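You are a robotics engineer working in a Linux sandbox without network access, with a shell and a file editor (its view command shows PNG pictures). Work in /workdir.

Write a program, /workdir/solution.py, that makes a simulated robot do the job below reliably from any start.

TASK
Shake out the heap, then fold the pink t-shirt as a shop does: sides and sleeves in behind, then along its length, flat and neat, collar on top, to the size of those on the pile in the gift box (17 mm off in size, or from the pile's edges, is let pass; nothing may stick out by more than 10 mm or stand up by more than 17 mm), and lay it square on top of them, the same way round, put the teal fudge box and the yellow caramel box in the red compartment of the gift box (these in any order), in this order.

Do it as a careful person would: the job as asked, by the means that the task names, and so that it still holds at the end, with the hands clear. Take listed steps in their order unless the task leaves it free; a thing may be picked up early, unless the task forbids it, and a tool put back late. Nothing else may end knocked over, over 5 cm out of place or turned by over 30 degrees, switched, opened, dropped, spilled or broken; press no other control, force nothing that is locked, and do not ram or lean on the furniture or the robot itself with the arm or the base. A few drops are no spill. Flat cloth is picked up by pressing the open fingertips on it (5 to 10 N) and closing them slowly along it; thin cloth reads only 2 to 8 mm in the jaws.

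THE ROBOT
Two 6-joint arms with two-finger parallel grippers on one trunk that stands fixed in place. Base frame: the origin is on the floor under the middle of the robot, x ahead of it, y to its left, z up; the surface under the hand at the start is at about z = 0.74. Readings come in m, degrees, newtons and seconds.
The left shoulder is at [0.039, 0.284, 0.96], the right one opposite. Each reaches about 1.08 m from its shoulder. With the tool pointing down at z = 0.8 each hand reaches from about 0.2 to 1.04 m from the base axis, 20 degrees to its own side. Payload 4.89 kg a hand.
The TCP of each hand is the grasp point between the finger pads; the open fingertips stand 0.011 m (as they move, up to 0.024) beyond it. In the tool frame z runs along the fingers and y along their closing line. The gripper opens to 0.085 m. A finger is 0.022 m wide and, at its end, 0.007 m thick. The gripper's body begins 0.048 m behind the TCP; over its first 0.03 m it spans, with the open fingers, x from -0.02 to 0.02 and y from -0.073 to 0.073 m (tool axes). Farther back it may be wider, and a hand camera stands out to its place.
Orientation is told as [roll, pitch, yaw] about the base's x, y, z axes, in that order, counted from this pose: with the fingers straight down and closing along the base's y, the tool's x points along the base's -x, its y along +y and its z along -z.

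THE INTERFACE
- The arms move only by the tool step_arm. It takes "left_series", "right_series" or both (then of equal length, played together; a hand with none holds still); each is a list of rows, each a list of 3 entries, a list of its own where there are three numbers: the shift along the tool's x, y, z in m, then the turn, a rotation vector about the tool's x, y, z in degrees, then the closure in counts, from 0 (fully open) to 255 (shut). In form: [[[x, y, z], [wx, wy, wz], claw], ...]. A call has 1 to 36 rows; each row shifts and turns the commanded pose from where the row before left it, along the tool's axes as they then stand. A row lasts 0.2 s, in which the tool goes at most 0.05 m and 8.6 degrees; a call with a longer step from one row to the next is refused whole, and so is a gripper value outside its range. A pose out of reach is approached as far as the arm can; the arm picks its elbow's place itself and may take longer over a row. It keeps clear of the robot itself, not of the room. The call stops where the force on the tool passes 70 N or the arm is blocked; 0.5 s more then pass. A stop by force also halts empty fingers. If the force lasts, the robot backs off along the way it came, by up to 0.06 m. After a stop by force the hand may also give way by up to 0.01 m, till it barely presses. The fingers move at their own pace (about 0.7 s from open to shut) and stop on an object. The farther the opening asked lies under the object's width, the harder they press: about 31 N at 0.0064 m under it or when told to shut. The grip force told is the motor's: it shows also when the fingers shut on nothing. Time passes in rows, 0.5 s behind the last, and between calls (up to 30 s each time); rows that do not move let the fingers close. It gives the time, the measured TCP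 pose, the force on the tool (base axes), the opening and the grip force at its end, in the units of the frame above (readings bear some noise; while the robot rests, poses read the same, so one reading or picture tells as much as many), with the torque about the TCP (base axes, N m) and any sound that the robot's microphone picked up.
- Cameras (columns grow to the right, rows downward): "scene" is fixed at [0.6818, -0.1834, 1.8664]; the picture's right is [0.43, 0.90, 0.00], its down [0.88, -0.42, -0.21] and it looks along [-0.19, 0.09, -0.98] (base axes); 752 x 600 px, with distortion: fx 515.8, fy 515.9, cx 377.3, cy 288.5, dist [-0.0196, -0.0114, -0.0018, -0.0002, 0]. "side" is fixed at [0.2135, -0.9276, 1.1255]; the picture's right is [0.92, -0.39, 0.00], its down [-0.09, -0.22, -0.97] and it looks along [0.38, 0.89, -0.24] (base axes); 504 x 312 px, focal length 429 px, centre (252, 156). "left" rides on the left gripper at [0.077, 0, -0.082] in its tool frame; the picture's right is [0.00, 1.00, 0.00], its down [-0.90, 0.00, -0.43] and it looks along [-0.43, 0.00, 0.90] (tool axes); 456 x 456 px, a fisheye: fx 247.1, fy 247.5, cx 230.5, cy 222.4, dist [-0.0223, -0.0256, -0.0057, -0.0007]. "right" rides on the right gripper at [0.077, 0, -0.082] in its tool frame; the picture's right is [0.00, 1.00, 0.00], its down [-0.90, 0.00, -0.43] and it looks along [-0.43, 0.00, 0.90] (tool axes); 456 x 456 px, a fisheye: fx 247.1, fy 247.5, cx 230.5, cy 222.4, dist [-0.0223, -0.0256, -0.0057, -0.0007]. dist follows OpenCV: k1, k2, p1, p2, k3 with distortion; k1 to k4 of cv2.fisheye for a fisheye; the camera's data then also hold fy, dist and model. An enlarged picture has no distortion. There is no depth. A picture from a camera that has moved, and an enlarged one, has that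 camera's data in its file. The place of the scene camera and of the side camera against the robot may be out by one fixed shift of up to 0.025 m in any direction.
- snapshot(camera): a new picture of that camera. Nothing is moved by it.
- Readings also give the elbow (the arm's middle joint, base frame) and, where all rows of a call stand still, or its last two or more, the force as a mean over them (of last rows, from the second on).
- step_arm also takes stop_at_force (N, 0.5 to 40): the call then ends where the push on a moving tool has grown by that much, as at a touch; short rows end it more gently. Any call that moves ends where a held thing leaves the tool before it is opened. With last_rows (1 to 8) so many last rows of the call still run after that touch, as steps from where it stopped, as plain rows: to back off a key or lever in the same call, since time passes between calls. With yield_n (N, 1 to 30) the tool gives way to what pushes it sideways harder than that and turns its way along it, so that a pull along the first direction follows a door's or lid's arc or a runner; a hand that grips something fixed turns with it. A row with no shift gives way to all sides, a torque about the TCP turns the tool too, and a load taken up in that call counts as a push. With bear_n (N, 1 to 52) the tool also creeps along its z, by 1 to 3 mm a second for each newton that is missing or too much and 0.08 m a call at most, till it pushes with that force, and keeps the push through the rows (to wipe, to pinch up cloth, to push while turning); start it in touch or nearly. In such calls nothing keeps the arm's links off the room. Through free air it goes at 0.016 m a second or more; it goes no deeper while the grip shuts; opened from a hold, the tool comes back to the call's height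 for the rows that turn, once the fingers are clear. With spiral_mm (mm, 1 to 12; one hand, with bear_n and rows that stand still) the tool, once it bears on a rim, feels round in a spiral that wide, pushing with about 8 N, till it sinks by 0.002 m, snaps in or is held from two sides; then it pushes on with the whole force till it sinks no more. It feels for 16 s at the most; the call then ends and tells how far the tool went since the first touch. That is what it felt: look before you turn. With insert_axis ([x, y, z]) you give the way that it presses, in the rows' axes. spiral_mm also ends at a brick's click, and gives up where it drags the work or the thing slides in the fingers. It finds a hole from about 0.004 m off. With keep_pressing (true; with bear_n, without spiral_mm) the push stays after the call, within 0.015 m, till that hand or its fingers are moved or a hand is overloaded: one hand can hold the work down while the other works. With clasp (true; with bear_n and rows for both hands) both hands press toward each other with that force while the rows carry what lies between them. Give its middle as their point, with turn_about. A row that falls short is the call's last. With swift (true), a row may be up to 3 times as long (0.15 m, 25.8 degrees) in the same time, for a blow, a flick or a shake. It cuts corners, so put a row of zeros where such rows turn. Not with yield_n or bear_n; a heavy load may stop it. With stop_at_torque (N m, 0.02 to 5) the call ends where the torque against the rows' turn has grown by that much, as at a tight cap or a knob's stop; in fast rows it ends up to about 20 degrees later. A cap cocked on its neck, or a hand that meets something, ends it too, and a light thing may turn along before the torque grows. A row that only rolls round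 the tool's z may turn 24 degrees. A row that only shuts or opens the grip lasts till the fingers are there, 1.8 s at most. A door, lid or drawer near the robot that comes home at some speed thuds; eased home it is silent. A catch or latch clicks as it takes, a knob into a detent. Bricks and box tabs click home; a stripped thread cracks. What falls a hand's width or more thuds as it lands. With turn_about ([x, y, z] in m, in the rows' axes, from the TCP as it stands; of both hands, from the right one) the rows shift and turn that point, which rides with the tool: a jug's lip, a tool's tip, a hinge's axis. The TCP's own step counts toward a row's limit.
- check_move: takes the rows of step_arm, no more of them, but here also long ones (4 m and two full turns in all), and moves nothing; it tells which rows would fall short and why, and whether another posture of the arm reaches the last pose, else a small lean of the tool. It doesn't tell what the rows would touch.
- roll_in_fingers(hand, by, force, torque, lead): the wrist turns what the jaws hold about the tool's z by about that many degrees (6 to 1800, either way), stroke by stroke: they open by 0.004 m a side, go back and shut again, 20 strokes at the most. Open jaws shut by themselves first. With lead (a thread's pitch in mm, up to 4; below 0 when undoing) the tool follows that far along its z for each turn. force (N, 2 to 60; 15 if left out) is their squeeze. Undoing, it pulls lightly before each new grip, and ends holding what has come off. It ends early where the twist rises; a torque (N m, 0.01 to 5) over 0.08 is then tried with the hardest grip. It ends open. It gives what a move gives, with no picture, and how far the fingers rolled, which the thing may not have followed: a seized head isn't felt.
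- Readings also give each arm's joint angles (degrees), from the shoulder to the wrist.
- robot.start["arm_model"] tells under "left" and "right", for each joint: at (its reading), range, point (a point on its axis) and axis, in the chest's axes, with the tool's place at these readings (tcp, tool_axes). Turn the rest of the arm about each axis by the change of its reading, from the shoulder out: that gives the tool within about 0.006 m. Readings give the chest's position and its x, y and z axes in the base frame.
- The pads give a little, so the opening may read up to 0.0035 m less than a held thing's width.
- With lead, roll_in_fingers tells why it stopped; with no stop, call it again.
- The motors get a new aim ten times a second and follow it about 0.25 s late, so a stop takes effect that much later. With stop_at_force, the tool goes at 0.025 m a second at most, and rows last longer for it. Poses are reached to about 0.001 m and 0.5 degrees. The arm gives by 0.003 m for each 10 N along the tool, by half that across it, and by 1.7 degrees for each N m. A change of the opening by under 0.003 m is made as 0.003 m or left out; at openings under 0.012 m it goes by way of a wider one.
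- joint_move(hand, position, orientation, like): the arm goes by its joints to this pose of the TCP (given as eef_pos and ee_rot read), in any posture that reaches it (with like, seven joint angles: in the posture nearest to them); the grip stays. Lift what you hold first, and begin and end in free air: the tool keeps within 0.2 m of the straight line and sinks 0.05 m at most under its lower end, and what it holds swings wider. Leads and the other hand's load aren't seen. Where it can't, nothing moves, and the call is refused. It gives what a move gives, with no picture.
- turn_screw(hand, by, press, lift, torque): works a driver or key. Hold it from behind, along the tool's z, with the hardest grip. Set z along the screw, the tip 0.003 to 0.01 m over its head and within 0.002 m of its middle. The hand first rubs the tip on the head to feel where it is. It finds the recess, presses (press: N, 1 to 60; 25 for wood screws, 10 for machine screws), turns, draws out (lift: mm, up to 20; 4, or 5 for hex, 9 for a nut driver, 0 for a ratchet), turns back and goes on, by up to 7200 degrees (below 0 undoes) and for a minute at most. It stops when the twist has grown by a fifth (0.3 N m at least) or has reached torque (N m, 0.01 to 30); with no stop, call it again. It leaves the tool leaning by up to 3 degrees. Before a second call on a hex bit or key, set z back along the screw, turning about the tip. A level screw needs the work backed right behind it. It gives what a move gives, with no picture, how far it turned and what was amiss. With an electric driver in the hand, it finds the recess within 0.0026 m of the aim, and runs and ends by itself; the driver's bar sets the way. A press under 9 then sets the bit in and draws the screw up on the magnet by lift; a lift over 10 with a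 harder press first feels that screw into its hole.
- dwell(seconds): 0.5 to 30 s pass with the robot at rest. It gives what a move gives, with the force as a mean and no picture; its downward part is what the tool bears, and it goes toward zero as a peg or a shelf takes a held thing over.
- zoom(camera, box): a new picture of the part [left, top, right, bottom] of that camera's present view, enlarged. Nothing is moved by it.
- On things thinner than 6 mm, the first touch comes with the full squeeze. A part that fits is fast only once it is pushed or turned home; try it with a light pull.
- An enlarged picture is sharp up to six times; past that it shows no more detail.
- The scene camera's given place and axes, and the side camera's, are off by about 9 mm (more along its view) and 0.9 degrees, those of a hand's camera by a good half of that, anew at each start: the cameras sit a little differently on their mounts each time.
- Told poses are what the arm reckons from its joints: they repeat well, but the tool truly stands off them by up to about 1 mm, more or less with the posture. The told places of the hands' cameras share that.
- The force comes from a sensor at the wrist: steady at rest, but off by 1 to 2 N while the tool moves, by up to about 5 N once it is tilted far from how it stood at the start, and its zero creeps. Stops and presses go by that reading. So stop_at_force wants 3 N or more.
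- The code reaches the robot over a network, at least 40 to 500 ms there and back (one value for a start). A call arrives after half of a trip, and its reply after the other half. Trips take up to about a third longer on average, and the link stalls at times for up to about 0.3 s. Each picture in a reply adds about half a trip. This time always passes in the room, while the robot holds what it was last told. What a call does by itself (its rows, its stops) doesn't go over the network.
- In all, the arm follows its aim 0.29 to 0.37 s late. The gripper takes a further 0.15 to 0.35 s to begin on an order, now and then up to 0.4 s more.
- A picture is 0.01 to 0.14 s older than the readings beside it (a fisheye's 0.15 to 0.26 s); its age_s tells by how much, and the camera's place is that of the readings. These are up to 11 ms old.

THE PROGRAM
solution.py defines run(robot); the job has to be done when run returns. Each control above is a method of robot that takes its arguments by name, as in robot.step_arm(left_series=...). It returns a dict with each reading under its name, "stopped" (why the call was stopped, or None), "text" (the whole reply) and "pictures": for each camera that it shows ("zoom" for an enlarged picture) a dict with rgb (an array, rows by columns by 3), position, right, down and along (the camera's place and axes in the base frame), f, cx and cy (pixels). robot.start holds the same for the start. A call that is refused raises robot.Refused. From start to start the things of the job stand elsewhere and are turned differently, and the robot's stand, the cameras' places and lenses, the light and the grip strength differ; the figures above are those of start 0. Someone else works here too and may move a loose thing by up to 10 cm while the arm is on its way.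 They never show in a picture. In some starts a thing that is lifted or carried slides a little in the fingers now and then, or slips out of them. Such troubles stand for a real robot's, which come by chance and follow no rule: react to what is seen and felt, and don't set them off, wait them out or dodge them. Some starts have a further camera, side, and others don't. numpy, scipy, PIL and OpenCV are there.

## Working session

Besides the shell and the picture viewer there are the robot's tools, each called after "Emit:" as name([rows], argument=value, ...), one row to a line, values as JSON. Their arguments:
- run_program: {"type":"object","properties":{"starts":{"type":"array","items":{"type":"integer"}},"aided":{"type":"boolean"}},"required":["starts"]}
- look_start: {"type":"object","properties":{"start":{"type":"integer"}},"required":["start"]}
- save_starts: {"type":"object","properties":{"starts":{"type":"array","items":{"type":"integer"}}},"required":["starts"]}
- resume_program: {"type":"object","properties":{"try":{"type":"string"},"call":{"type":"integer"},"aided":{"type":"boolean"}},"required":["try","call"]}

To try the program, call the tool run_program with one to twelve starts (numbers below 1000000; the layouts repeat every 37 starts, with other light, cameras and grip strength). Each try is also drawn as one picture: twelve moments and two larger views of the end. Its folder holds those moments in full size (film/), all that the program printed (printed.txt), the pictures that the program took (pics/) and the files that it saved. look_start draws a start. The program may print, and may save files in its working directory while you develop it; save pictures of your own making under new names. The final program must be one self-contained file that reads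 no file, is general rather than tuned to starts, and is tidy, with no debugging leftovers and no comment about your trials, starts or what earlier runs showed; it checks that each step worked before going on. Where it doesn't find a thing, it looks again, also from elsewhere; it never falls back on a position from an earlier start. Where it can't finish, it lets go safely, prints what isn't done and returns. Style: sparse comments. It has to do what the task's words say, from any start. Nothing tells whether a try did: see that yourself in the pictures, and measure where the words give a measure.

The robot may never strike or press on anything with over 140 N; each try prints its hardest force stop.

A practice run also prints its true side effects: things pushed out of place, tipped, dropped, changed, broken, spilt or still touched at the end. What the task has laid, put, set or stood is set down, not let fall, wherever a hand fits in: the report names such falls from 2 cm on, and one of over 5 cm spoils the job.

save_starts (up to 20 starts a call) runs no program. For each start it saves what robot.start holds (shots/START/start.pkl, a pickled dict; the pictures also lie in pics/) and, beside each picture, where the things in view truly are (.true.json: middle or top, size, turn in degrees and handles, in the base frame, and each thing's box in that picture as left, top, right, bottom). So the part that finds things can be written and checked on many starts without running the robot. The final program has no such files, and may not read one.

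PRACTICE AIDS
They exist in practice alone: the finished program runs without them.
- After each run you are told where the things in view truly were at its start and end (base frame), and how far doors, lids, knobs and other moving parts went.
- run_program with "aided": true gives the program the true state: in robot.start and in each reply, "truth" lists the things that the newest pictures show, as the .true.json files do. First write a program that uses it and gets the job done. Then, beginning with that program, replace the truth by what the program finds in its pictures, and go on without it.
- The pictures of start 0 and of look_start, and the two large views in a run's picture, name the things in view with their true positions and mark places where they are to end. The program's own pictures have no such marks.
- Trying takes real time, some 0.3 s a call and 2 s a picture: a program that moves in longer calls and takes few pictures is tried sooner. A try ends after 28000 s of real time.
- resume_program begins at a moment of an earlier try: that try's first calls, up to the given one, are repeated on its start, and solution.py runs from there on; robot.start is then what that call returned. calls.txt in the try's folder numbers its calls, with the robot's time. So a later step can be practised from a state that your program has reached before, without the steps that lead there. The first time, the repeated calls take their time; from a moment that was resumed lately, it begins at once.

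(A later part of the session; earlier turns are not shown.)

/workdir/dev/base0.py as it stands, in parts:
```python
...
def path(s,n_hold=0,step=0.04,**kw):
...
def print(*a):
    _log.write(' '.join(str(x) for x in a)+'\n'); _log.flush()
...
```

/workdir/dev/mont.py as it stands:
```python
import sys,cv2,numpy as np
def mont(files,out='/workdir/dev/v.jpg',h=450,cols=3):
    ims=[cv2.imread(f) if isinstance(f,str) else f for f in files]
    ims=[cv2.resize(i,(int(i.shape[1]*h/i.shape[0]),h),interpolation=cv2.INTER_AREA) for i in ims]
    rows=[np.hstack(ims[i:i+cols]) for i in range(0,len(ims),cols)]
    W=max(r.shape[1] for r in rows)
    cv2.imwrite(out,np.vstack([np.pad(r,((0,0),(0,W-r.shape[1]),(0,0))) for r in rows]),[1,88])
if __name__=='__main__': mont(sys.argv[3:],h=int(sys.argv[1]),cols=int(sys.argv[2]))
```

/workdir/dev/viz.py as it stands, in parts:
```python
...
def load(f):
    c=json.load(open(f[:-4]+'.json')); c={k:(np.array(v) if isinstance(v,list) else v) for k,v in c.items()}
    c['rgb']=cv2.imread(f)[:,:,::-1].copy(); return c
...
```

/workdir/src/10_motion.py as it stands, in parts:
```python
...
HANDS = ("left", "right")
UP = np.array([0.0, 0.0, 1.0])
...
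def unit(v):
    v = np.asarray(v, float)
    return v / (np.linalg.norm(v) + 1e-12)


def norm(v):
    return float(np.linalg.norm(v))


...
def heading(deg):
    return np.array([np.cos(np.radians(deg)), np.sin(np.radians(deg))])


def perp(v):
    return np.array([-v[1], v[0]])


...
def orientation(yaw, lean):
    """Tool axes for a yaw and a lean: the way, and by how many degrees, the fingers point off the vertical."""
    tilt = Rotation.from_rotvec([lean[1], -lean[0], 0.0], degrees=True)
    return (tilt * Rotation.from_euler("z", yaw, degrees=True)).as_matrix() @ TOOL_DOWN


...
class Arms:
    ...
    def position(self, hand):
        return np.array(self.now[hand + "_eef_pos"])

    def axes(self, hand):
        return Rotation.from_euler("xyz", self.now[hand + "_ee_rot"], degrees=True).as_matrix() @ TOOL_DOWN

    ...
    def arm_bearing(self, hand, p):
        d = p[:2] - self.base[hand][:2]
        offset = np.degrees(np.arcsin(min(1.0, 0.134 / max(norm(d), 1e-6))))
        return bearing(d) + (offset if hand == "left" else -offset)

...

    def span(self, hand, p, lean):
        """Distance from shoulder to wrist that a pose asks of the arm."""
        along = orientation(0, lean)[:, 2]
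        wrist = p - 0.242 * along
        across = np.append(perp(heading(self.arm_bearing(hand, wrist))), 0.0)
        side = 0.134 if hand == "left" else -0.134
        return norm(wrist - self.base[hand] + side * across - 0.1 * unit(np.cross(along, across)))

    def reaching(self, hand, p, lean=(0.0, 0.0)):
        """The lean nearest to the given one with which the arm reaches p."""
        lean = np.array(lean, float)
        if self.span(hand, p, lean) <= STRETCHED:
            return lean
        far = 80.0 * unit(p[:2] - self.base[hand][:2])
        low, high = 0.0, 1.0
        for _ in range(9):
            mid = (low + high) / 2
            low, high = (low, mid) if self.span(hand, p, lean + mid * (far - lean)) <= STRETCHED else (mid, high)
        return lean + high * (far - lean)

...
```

View /workdir/dev/v.jpg

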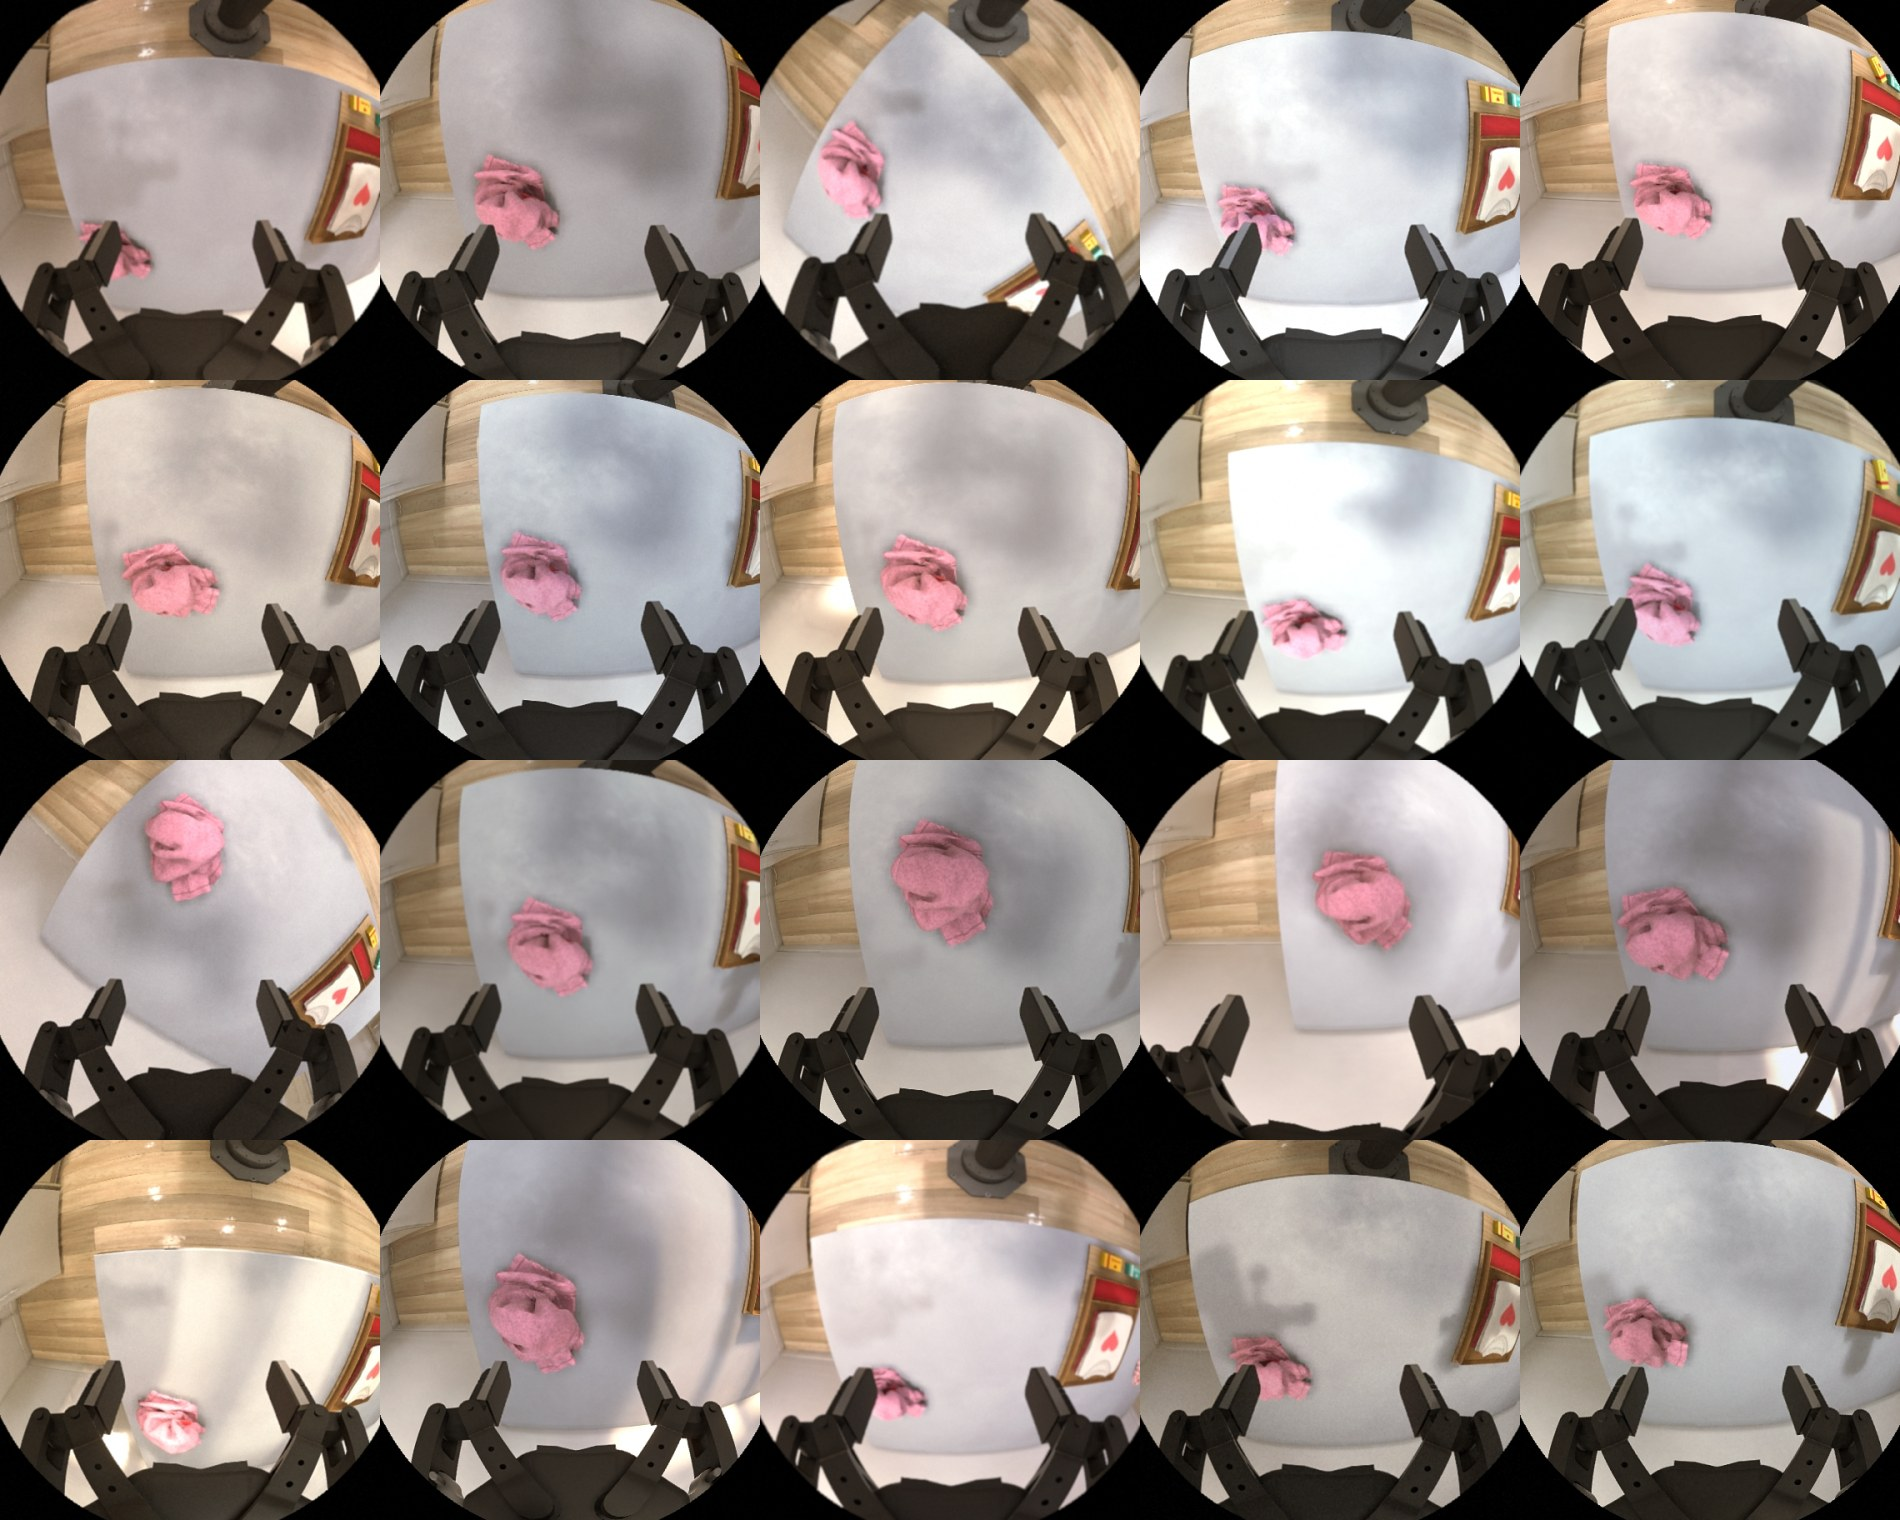

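```bash
cd /workdir; cat > src/20_vision.py <<'EOF'


class View:
    """A picture with the camera that took it."""

    def __init__(self, picture, mount=None):
        self.rgb = np.asarray(picture["rgb"])
        self.position = np.array(picture["position"], float)
        self.axes = np.array([picture[k] for k in ("right", "down", "along")], float).T
        self.focal = np.array([picture["f"], picture.get("fy", picture["f"])], float)
        self.centre = np.array([picture["cx"], picture["cy"]], float)
        self.model, self.dist = picture.get("model"), picture.get("dist")

    def project(self, points):
        x, y, z = np.moveaxis((np.asarray(points, float) - self.position) @ self.axes, -1, 0)
        if self.model == "fisheye":
            r = np.hypot(x, y) + 1e-12
            angle = np.minimum(np.arctan2(r, z), 1.3)
            scale = angle * np.polyval([*self.dist[::-1], 1.0], angle ** 2) / r
            return np.stack([x * scale, y * scale], -1) * self.focal + self.centre
        x, y = x / np.maximum(z, 1e-3), y / np.maximum(z, 1e-3)
        if self.dist is not None:
            k1, k2, p1, p2, k3 = self.dist
            r2 = np.minimum(x * x + y * y, 1.5)
            scale = 1 + r2 * (k1 + r2 * (k2 + r2 * k3))
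            x, y = x * scale + 2 * p1 * x * y + p2 * (r2 + 2 * x * x), y * scale + p1 * (r2 + 2 * y * y) + 2 * p2 * x * y
        return np.stack([x, y], -1) * self.focal + self.centre

    def plan(self, grid, z):
        """The picture as seen from straight above, true for what lies at height z; black where it has nothing."""
        at = self.project(grid.points(z)).astype(np.float32)
        return cv2.remap(self.rgb, at[..., 0], at[..., 1], cv2.INTER_LINEAR)


class Grid:
    """A map of the table: rows run against the heading, columns to its right."""

    def __init__(self, centre, half, cell, yaw=0.0):
        self.centre, self.cell = np.array(centre[:2], float), cell
        self.shape = tuple(int(round(2 * h / cell)) + 1 for h in np.broadcast_to(half, 2))
        self.axes = -np.array([perp(heading(yaw)), heading(yaw)])
        self.middle = (np.array(self.shape[::-1]) - 1) / 2

    def place(self, pixels):
        return self.centre + (np.asarray(pixels, float) - self.middle) @ self.axes * self.cell

    def pixel(self, places):
        return (np.asarray(places, float)[..., :2] - self.centre) @ self.axes.T / self.cell + self.middle

    def points(self, z):
        rows, columns = np.mgrid[:self.shape[0], :self.shape[1]]
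        return np.dstack([self.place(np.dstack([columns, rows])), np.broadcast_to(z, self.shape)])


def tints(rgb):
    """Log ratios red to green and blue to green, counted from the grey that most of the picture has."""
    logs = np.log(cv2.GaussianBlur(rgb.astype(np.float32), (0, 0), 0.8) + 8.0)
    red, blue = logs[..., 0] - logs[..., 1], logs[..., 2] - logs[..., 1]
    grey = (np.abs(red) < 0.15) & (blue > -0.15) & (blue < 0.25) & (rgb[..., 1] > 70) & (rgb.max(-1) < 250)
    if grey.sum() > 200:
        red, blue = red - np.median(red[grey]), blue - np.median(blue[grey])
    return red, blue


def largest(mask):
    labels, count = ndimage.label(mask)
    return labels == 1 + np.argmax(np.bincount(labels.ravel())[1:]) if count else mask


def disc(radius):
    size = 2 * int(round(radius)) + 1
    return cv2.getStructuringElement(cv2.MORPH_ELLIPSE, (size, size))


def opened(mask, radius):
    return cv2.morphologyEx(mask.astype(np.uint8), cv2.MORPH_OPEN, disc(radius)) > 0


def closed(mask, radius):
    return cv2.morphologyEx(mask.astype(np.uint8), cv2.MORPH_CLOSE, disc(radius)) > 0
EOF
cat > dev/lib.py <<'EOF'
import glob,json,pickle,sys,os
for _f in sorted(glob.glob('/workdir/src/*.py')): exec(open(_f).read())
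sys.path.insert(0,'/workdir/dev')
from viz import load
from mont import mont
def start(i): return pickle.load(open(f'/workdir/shots/{i}/start.pkl','rb'))
def truth(i):
    T={}
    for f in glob.glob(f'/workdir/shots/{i}/pics/*.true.json'):
        for t in json.load(open(f))['things']: T[t['name']]=t
    return lambda k: next((v for n,v in T.items() if k in n),None)
def bgr(x): return np.ascontiguousarray(x[:,:,::-1])
def gray(x,lo,hi): return cv2.cvtColor(np.clip((x-lo)/(hi-lo)*255,0,255).astype(np.uint8),cv2.COLOR_GRAY2BGR)
EOF
cat > /tmp/a.py <<'EOF'
exec(open('/workdir/dev/lib.py').read())
for i in range(20):
    s=start(i); T=truth(i); c=T('pink')['centre']
    out=[]
    for cam in ('right','scene'):
        v=View(s['pictures'][cam]); g=Grid(c,0.25,0.002); im=v.plan(g,0.77); r,b=tints(im)
        m=np.linalg.norm(g.points(0)[...,:2]-c[:2],axis=-1)<0.05; m&=im.max(-1)>90
        t=(np.linalg.norm(g.points(0)[...,:2]-c[:2]-np.array([-0.1,0.2]),axis=-1)<0.06)&(im.max(-1)>90)
        P=lambda x,m: np.percentile(x[m],[3,50,97]).round(2) if m.sum() else None
        out+=[cam,P(r,m),P(b,m),np.median(im[m],0) if m.sum() else 0,'tab',P(r,t),P(b,t)]
    print(i,*out)
EOF
python3 /tmp/a.py
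```

```text
0 right [0.1  0.38 0.42] [-0.16  0.05  0.1 ] [162. 101. 104.] tab [-0.01 -0.    0.  ] [0.01 0.01 0.02] scene [0.36 0.4  0.43] [0.02 0.09 0.1 ] [221. 136. 148.] tab [-0.01 -0.    0.  ] [0.   0.01 0.01]
1 right [0.34 0.39 0.59] [0.03 0.09 0.1 ] [210. 132. 145.] tab [-0.01  0.    0.01] [-0.    0.01  0.02] scene [0.27 0.37 0.46] [0.   0.06 0.09] [210. 135. 140.] tab [-0.01 -0.    0.  ] [0.   0.01 0.02]
2 right [0.2  0.27 0.43] [0.06 0.1  0.12] [254. 188. 208.] tab [-0.02 -0.01  0.01] [0.01 0.03 0.04] scene [0.3  0.37 0.43] [0.05 0.1  0.11] [248. 157. 174.] tab [-0.01 -0.    0.01] [-0.01  0.02  0.03]
3 right [0.   0.33 0.42] [0.02 0.12 0.16] [199. 144. 166.] tab [-0.01 -0.    0.  ] [-0.    0.    0.01] scene [0.22 0.29 0.44] [0.05 0.1  0.12] [253. 180. 197.] tab [-0.01 -0.    0.01] [-0.02  0.    0.01]
4 right [0.26 0.33 0.44] [0.04 0.1  0.11] [253. 172. 189.] tab [-0.01 -0.    0.  ] [-0.    0.01  0.03] scene [0.35 0.38 0.42] [0.04 0.1  0.11] [244. 161. 181.] tab [-0.01 -0.    0.  ] [0.   0.02 0.02]
5 right [0.29 0.35 0.46] [0.04 0.1  0.11] [250. 163. 172.] tab [-0.01  0.    0.01] [0.   0.01 0.02] scene [0.26 0.36 0.42] [0.04 0.09 0.11] [253. 175. 191.] tab [-0.29  0.    0.01] [0.   0.01 0.11]
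6 right [0.32 0.38 0.52] [0.04 0.1  0.13] [214. 147. 170.] tab [-0.01 -0.    0.  ] [0.01 0.03 0.04] scene [0.2  0.27 0.46] [0.04 0.1  0.12] [254. 193. 224.] tab [-0.01  0.    0.01] [-0.    0.02  0.04]
7 right [0.28 0.36 0.6 ] [0.   0.09 0.1 ] [250. 164. 177.] tab [-0.    0.01  0.01] [0.   0.01 0.02] scene [0.26 0.38 0.41] [0.04 0.1  0.11] [227. 147. 160.] tab [-0.29  0.01  0.06] [-0.1   0.01  0.12]
8 right [0.16 0.37 0.83] [0.04 0.1  0.13] [246. 169. 190.] tab [-0. -0.  0.] [0.   0.01 0.01] scene [0.04 0.33 0.4 ] [-0.05  0.1   0.12] [233. 173. 197.] tab [-0.01 -0.    0.  ] [0.   0.01 0.01]
9 right [0.26 0.38 0.74] [0.06 0.1  0.13] [214. 150. 175.] tab [-0.01 -0.    0.  ] [-0.01  0.    0.  ] scene [0.31 0.39 0.43] [0.04 0.09 0.11] [220. 139. 146.] tab [-0.01 -0.    0.01] [-0.01 -0.    0.01]
10 right [0.26 0.37 0.42] [0.04 0.1  0.11] [253. 167. 186.] tab [-0.01 -0.    0.  ] [-0.01 -0.01 -0.  ] scene [0.28 0.38 0.47] [0.04 0.09 0.11] [214. 140. 153.] tab [-0.01 -0.    0.  ] [-0.01 -0.01 -0.  ]
11 right [0.37 0.4  0.46] [0.01 0.09 0.11] [209. 136. 152.] tab [-0.    0.    0.01] [0.01 0.02 0.02] scene [0.36 0.39 0.43] [0.05 0.09 0.11] [219. 139. 154.] tab [-0.    0.    0.01] [0.01 0.01 0.02]
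12 right [0.37 0.4  0.41] [0.05 0.1  0.11] [191. 123. 136.] tab [-0.01 -0.    0.  ] [-0.01  0.01  0.02] scene [0.35 0.39 0.44] [0.04 0.1  0.12] [167. 110. 125.] tab [-0.01 -0.    0.  ] [-0.01  0.01  0.02]
13 right [0.37 0.4  0.43] [0.01 0.09 0.1 ] [234. 150. 168.] tab [-0.01 -0.    0.  ] [-0.    0.01  0.01] scene [0.37 0.39 0.59] [0.   0.07 0.1 ] [166. 110. 121.] tab [-0.01 -0.    0.  ] [-0.    0.01  0.02]
14 right [0.35 0.38 0.4 ] [0.03 0.1  0.11] [199. 128. 145.] tab [0.   0.01 0.02] [-0.01  0.01  0.02] scene [0.33 0.38 0.43] [0.01 0.08 0.11] [162. 103. 112.] tab [-0.    0.01  0.02] [-0.02 -0.01  0.01]
15 right [-0.03  0.18  0.67] [0.05 0.07 0.1 ] [254.  199.  200.5] tab [-0.01 -0.    0.  ] [-0.02 -0.01  0.02] scene [0.1  0.35 0.43] [0.03 0.09 0.11] [252. 159. 164.] tab [-0.    0.    0.01] [-0.01  0.    0.02]
16 right [0.34 0.37 0.4 ] [0.03 0.09 0.11] [196. 128. 145.] tab [-0.    0.01  0.04] [-0.05 -0.    0.02] scene [0.29 0.38 0.52] [0.01 0.06 0.11] [176. 113. 123.] tab [-0.    0.01  0.05] [-0.05 -0.    0.02]
17 right [0.26 0.39 0.84] [0.06 0.11 0.14] [193. 122. 140.] tab [-0. -0.  0.] [0.   0.01 0.01] scene [0.27 0.35 0.42] [0.06 0.11 0.13] [231. 159. 181.] tab [-0. -0.  0.] [-0.01  0.    0.01]
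18 right [0.29 0.36 0.5 ] [0.04 0.1  0.12] [204. 132. 143.] tab [-0.01 -0.    0.01] [-0.01  0.    0.01] scene [0.35 0.39 0.41] [0.03 0.09 0.11] [231. 145. 153.] tab [-0. -0.  0.] [-0.01  0.    0.01]
19 right [0.37 0.4  0.46] [0.   0.07 0.09] [191. 125. 135.] tab [-0.01 -0.    0.01] [0.   0.01 0.02] scene [0.37 0.4  0.45] [0.01 0.08 0.09] [194. 128. 137.] tab [-0.    0.    0.07] [-0.07  0.01  0.02]
```

```bash
cd /workdir; python3 - <<'EOF'
s=open('src/10_motion.py').read()
old=s[s.index("    def span(self"):s.index("    def reaching(self")]
new='''    def wrist(self, hand, p, along):
        """The wrist's three joints, from the tool back to the forearm's end, and the step from the arm's plane inward."""
        last = p - 0.242 * along
        across = np.append(perp(heading(self.arm_bearing(hand, last))), 0.0)
        inward = across * (-0.134 if hand == "left" else 0.134)
        middle = last - 0.1 * unit(np.cross(along, across))
        return last, middle, middle - inward, inward

    def span(self, hand, p, lean):
        """Distance from shoulder to wrist that a pose asks of the arm."""
        return norm(self.wrist(hand, p, orientation(0, lean)[:, 2])[2] - self.base[hand])

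    def body(self, hand, p, axes):
        """Balls (x, y, z, radius) that cover an arm."""
        last, middle, first, inward = self.wrist(hand, p, axes[:, 2])
        base = self.base[hand]
        span = min(norm(first - base), 0.816)
        way = unit(first - base)
        foot = (0.425 ** 2 - 0.392 ** 2 + span ** 2) / (2 * span)
        elbow = base + foot * way + np.sqrt(max(0.425 ** 2 - foot ** 2, 0.0)) * unit(UP - way[2] * way)
        x, y, z = axes.T
        links = [(base + inward, elbow + inward, 0.06), (elbow + 1.1 * inward, elbow, 0.068), (elbow, first, 0.048),
                 (first, middle, 0.05), (middle, last + 0.2 * (last - middle), 0.048),
                 (last - 0.02 * z, p - 0.085 * z, 0.045), (p - 0.06 * z - 0.055 * y, p - 0.06 * z + 0.055 * y, 0.024),
                 (p - 0.09 * z, p - 0.09 * z + 0.077 * x, 0.026), (p - 0.02 * y, p + 0.02 * y, 0.02)]
        steps = np.linspace(0, 1, 9)[:, None]
        return np.vstack([np.c_[a + steps * (b - a), np.full(len(steps), r)] for a, b, r in links])

    def gap(self, tools):
        """The least room between the two arms, for a place and axes of each tool."""
        a, b = (self.body(h, *tools[h]) for h in HANDS)
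        return float((np.linalg.norm(a[:, None, :3] - b[None, :, :3], axis=-1) - a[:, None, 3] - b[None, :, 3]).min())

'''
s=s.replace(old,new)
open('src/10_motion.py','w').write(s)
EOF
cat > /tmp/a.py <<'EOF'
exec(open('/workdir/dev/lib.py').read())
class R: start=start(1)
A=Arms(R)
for h in HANDS:
    print(A.body(h,A.position(h),A.axes(h))[18],R.start[h+'_elbow'])
def ev(pts):
    # pts: list of {hand:(p,yaw,lean)}
    gs=[];ls=[]
    for q in pts:
        t={}
        for h,(p,yaw,lean) in q.items():
            l=A.reaching(h,np.array(p),lean); ls.append(norm(l-np.array(lean))); t[h]=(np.array(p),orientation(yaw,l))
        gs.append(A.gap(t))
    return round(min(gs),3),round(max(ls))
for i in (1,4,7,0,12,17,15,2,10):
    T=truth(i); cp=T('compartment'); a=cp['yaw']+90; f=heading(a); l=perp(f); bc=np.array(cp['top'][:2])+0.104*f
    print('start',i)
    for rot in (0,30,45,60,90,-45,-90):
        c=bc+0.02*f-0.42*l; d=heading(a+rot); n=perp(d)
        S=lambda u,v,z:np.append(c+u*d+v*n,0.765+z)
        res=[]
        for sg in (1,-1):
            best=[]
            for hem,slv in (HANDS,HANDS[::-1]):
                pts=[{hem:(S(0.2,sg*(0.0945+0.045*np.cos(t)),0.04*np.sin(t)),a+rot,(0,0)),slv:(S(-0.11,sg*(0.0945+0.13*np.cos(t)),0.08*np.sin(t)),a+rot,(0,0))} for t in np.linspace(0,np.pi,7)]
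                best.append(ev(pts))
            res.append(best)
        best=[]
        for l_,r_ in (HANDS,HANDS[::-1]):
            pts=[{l_:(S(0.2*np.cos(t),0.08,0.15*np.sin(t)),a+rot,-15*n),r_:(S(0.2*np.cos(t),-0.08,0.15*np.sin(t)),a+rot,15*n)} for t in np.linspace(0,np.pi,7)]
            best.append(ev(pts))
        print('  rot',rot,res,'len',best)
EOF
python3 /tmp/a.py
```

```text
[0.06757392 0.41969182 1.3849324  0.048     ] [0.0671, 0.4129, 1.385]
[ 0.12020657 -0.41169755  1.38063195  0.048     ] [0.1191, -0.4051, 1.381]
start 1
  rot 0 [[(0.091, 0), (0.057, 0)], [(0.1, 15), (0.02, 0)]] len [(0.037, 0), (-0.091, 15)]
  rot 30 [[(0.13, 0), (-0.017, 0)], [(0.142, 2), (-0.047, 10)]] len [(0.037, 0), (-0.083, 4)]
  rot 45 [[(0.153, 0), (-0.041, 0)], [(0.165, 0), (-0.053, 16)]] len [(0.037, 0), (-0.03, 3)]
  rot 60 [[(0.165, 0), (-0.087, 0)], [(0.165, 0), (-0.071, 19)]] len [(0.037, 0), (0.026, 10)]
  rot 90 [[(0.165, 0), (-0.091, 0)], [(0.165, 0), (-0.088, 14)]] len [(0.037, 0), (0.025, 17)]
  rot -45 [[(-0.073, 5), (0.123, 0)], [(-0.053, 12), (0.079, 0)]] len [(0.036, 5), (-0.032, 12)]
  rot -90 [[(-0.073, 17), (0.165, 0)], [(-0.092, 0), (0.165, 0)]] len [(0.025, 17), (0.037, 0)]
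start 4
  rot 0 [[(0.081, 16), (0.032, 0)], [(0.063, 80), (0.021, 29)]] len [(0.037, 2), (-0.092, 92)]
  rot 30 [[(0.139, 0), (-0.021, 0)], [(0.145, 51), (-0.019, 80)]] len [(0.037, 0), (-0.086, 37)]
  rot 45 [[(0.165, 0), (-0.047, 5)], [(0.165, 27), (-0.03, 80)]] len [(0.037, 0), (-0.041, 38)]
  rot 60 [[(0.165, 0), (-0.095, 11)], [(0.165, 11), (-0.036, 80)]] len [(0.037, 0), (-0.017, 52)]
  rot 90 [[(0.165, 0), (-0.096, 20)], [(0.165, 0), (-0.09, 80)]] len [(0.031, 20), (0.01, 89)]
  rot -45 [[(-0.024, 80), (0.113, 0)], [(-0.012, 80), (0.015, 0)]] len [(0.036, 81), (-0.038, 84)]
  rot -90 [[(-0.019, 80), (0.165, 11)], [(-0.077, 30), (0.129, 0)]] len [(0.021, 89), (0.031, 20)]
start 7
  rot 0 [[(0.059, 0), (0.082, 0)], [(0.074, 12), (0.042, 0)]] len [(0.037, 0), (-0.094, 12)]
  rot 30 [[(0.12, 0), (-0.012, 0)], [(0.13, 3), (-0.05, 1)]] len [(0.037, 0), (-0.08, 4)]
  rot 45 [[(0.137, 0), (-0.039, 0)], [(0.15, 0), (-0.067, 8)]] len [(0.037, 0), (-0.056, 0)]
  rot 60 [[(0.164, 0), (-0.059, 0)], [(0.165, 0), (-0.064, 13)]] len [(0.037, 0), (-0.001, 2)]
  rot 90 [[(0.165, 0), (-0.083, 0)], [(0.165, 0), (-0.087, 12)]] len [(0.037, 0), (0.027, 12)]
  rot -45 [[(-0.074, 5), (0.134, 0)], [(-0.082, 3), (0.119, 0)]] len [(0.035, 5), (-0.033, 3)]
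  rot -90 [[(-0.075, 11), (0.165, 0)], [(-0.089, 0), (0.165, 0)]] len [(0.027, 12), (0.037, 0)]
start 0
  rot 0 [[(0.051, 2), (0.059, 0)], [(0.06, 36), (0.02, 0)]] len [(0.037, 0), (-0.094, 32)]
  rot 30 [[(0.122, 0), (-0.027, 0)], [(0.132, 21), (-0.055, 20)]] len [(0.037, 0), (-0.086, 21)]
  rot 45 [[(0.142, 0), (-0.049, 0)], [(0.155, 11), (-0.071, 30)]] len [(0.037, 0), (-0.067, 12)]
  rot 60 [[(0.165, 0), (-0.067, 0)], [(0.165, 0), (-0.063, 37)]] len [(0.037, 0), (-0.014, 19)]
  rot 90 [[(0.165, 0), (-0.09, 0)], [(0.165, 0), (-0.087, 35)]] len [(0.037, 0), (0.019, 31)]
  rot -45 [[(-0.073, 25), (0.127, 0)], [(-0.059, 22), (0.111, 0)]] len [(0.033, 24), (-0.04, 23)]
  rot -90 [[(-0.073, 35), (0.165, 0)], [(-0.085, 0), (0.165, 0)]] len [(0.019, 31), (0.037, 0)]
start 12
  rot 0 [[(0.107, 0), (0.057, 0)], [(0.101, 26), (0.017, 6)]] len [(0.037, 0), (-0.09, 24)]
  rot 30 [[(0.142, 0), (-0.019, 0)], [(0.155, 8), (-0.024, 26)]] len [(0.024, 0), (-0.06, 10)]
  rot 45 [[(0.165, 0), (-0.06, 0)], [(0.165, 0), (-0.035, 32)]] len [(0.008, 0), (-0.012, 16)]
  rot 60 [[(0.165, 0), (-0.094, 0)], [(0.165, 0), (-0.078, 34)]] len [(0.004, 0), (0.018, 23)]
  rot 90 [[(0.165, 0), (-0.095, 0)], [(0.165, 0), (-0.09, 23)]] len [(0.037, 0), (0.023, 29)]
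  rot -45 [[(-0.088, 14), (0.115, 0)], [(-0.022, 27), (-0.004, 0)]] len [(0.036, 12), (-0.052, 26)]
  rot -90 [[(-0.085, 31), (0.165, 0)], [(-0.086, 6), (0.103, 0)]] len [(0.023, 29), (0.037, 0)]
start 17
  rot 0 [[(0.03, 11), (0.042, 0)], [(0.045, 80), (0.002, 3)]] len [(0.037, 0), (-0.092, 45)]
  rot 30 [[(0.122, 0), (-0.053, 0)], [(0.117, 35), (-0.065, 30)]] len [(0.037, 0), (-0.083, 30)]
  rot 45 [[(0.142, 0), (-0.068, 0)], [(0.155, 22), (-0.083, 45)]] len [(0.037, 0), (-0.068, 21)]
  rot 60 [[(0.165, 0), (-0.067, 0)], [(0.165, 9), (-0.079, 80)]] len [(0.037, 0), (-0.016, 26)]
  rot 90 [[(0.165, 0), (-0.083, 4)], [(0.165, 0), (-0.091, 80)]] len [(0.037, 0), (0.019, 42)]
  rot -45 [[(-0.076, 40), (0.126, 0)], [(-0.067, 33), (0.114, 0)]] len [(0.033, 38), (-0.05, 34)]
  rot -90 [[(-0.053, 80), (0.165, 9)], [(-0.076, 7), (0.165, 0)]] len [(0.019, 42), (0.037, 0)]
start 15
  rot 0 [[(-0.012, 80), (0.019, 27)], [(0.019, 80), (-0.008, 26)]] len [(0.037, 75), (-0.091, 89)]
  rot 30 [[(0.104, 24), (-0.079, 14)], [(0.114, 80), (-0.003, 80)]] len [(0.033, 21), (-0.079, 93)]
  rot 45 [[(0.137, 9), (-0.084, 12)], [(0.15, 80), (-0.04, 80)]] len [(0.026, 26), (-0.091, 94)]
  rot 60 [[(0.165, 0), (-0.086, 20)], [(0.161, 80), (-0.083, 80)]] len [(0.022, 27), (-0.083, 63)]
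  rot 90 [[(0.165, 0), (-0.087, 36)], [(0.167, 15), (-0.082, 80)]] len [(0.02, 19), (-0.025, 92)]
  rot -45 [[(-0.015, 80), (0.126, 19)], [(-0.018, 80), (0.116, 0)]] len [(0.03, 85), (-0.07, 80)]
  rot -90 [[(-0.005, 80), (0.169, 80)], [(-0.072, 35), (0.165, 0)]] len [(-0.009, 92), (0.02, 19)]
start 2
  rot 0 [[(-0.018, 80), (0.119, 6)], [(-0.018, 80), (0.109, 0)]] len [(0.034, 83), (-0.075, 82)]
  rot 30 [[(0.001, 80), (0.017, 11)], [(0.005, 80), (0.021, 10)]] len [(0.037, 40), (-0.094, 88)]
  rot 45 [[(0.054, 31), (-0.018, 8)], [(0.044, 80), (-0.01, 26)]] len [(0.037, 17), (-0.092, 91)]
  rot 60 [[(0.097, 17), (-0.071, 3)], [(0.083, 80), (-0.013, 80)]] len [(0.036, 2), (-0.087, 92)]
  rot 90 [[(0.153, 0), (-0.083, 8)], [(0.16, 80), (-0.08, 80)]] len [(0.03, 11), (-0.083, 39)]
  rot -45 [[(-0.024, 80), (0.165, 27)], [(-0.076, 31), (0.165, 0)]] len [(0.018, 91), (0.025, 18)]
  rot -90 [[(-0.024, 80), (0.156, 80)], [(-0.04, 0), (0.165, 8)]] len [(-0.083, 39), (0.03, 11)]
start 10
  rot 0 [[(-0.077, 25), (0.125, 0)], [(-0.056, 25), (0.114, 0)]] len [(0.033, 25), (-0.068, 25)]
  rot 30 [[(-0.018, 11), (0.067, 1)], [(0.04, 38), (0.048, 0)]] len [(0.037, 4), (-0.092, 35)]
  rot 45 [[(0.049, 2), (0.026, 0)], [(0.06, 37), (-0.016, 0)]] len [(0.037, 0), (-0.092, 33)]
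  rot 60 [[(0.108, 0), (-0.033, 0)], [(0.094, 31), (-0.063, 11)]] len [(0.037, 0), (-0.089, 28)]
  rot 90 [[(0.145, 0), (-0.074, 0)], [(0.158, 11), (-0.084, 32)]] len [(0.037, 0), (-0.063, 13)]
  rot -45 [[(-0.069, 37), (0.165, 0)], [(-0.091, 2), (0.165, 0)]] len [(0.019, 32), (0.037, 0)]
  rot -90 [[(-0.044, 11), (0.155, 33)], [(-0.035, 0), (0.165, 0)]] len [(-0.063, 13), (0.037, 0)]
```

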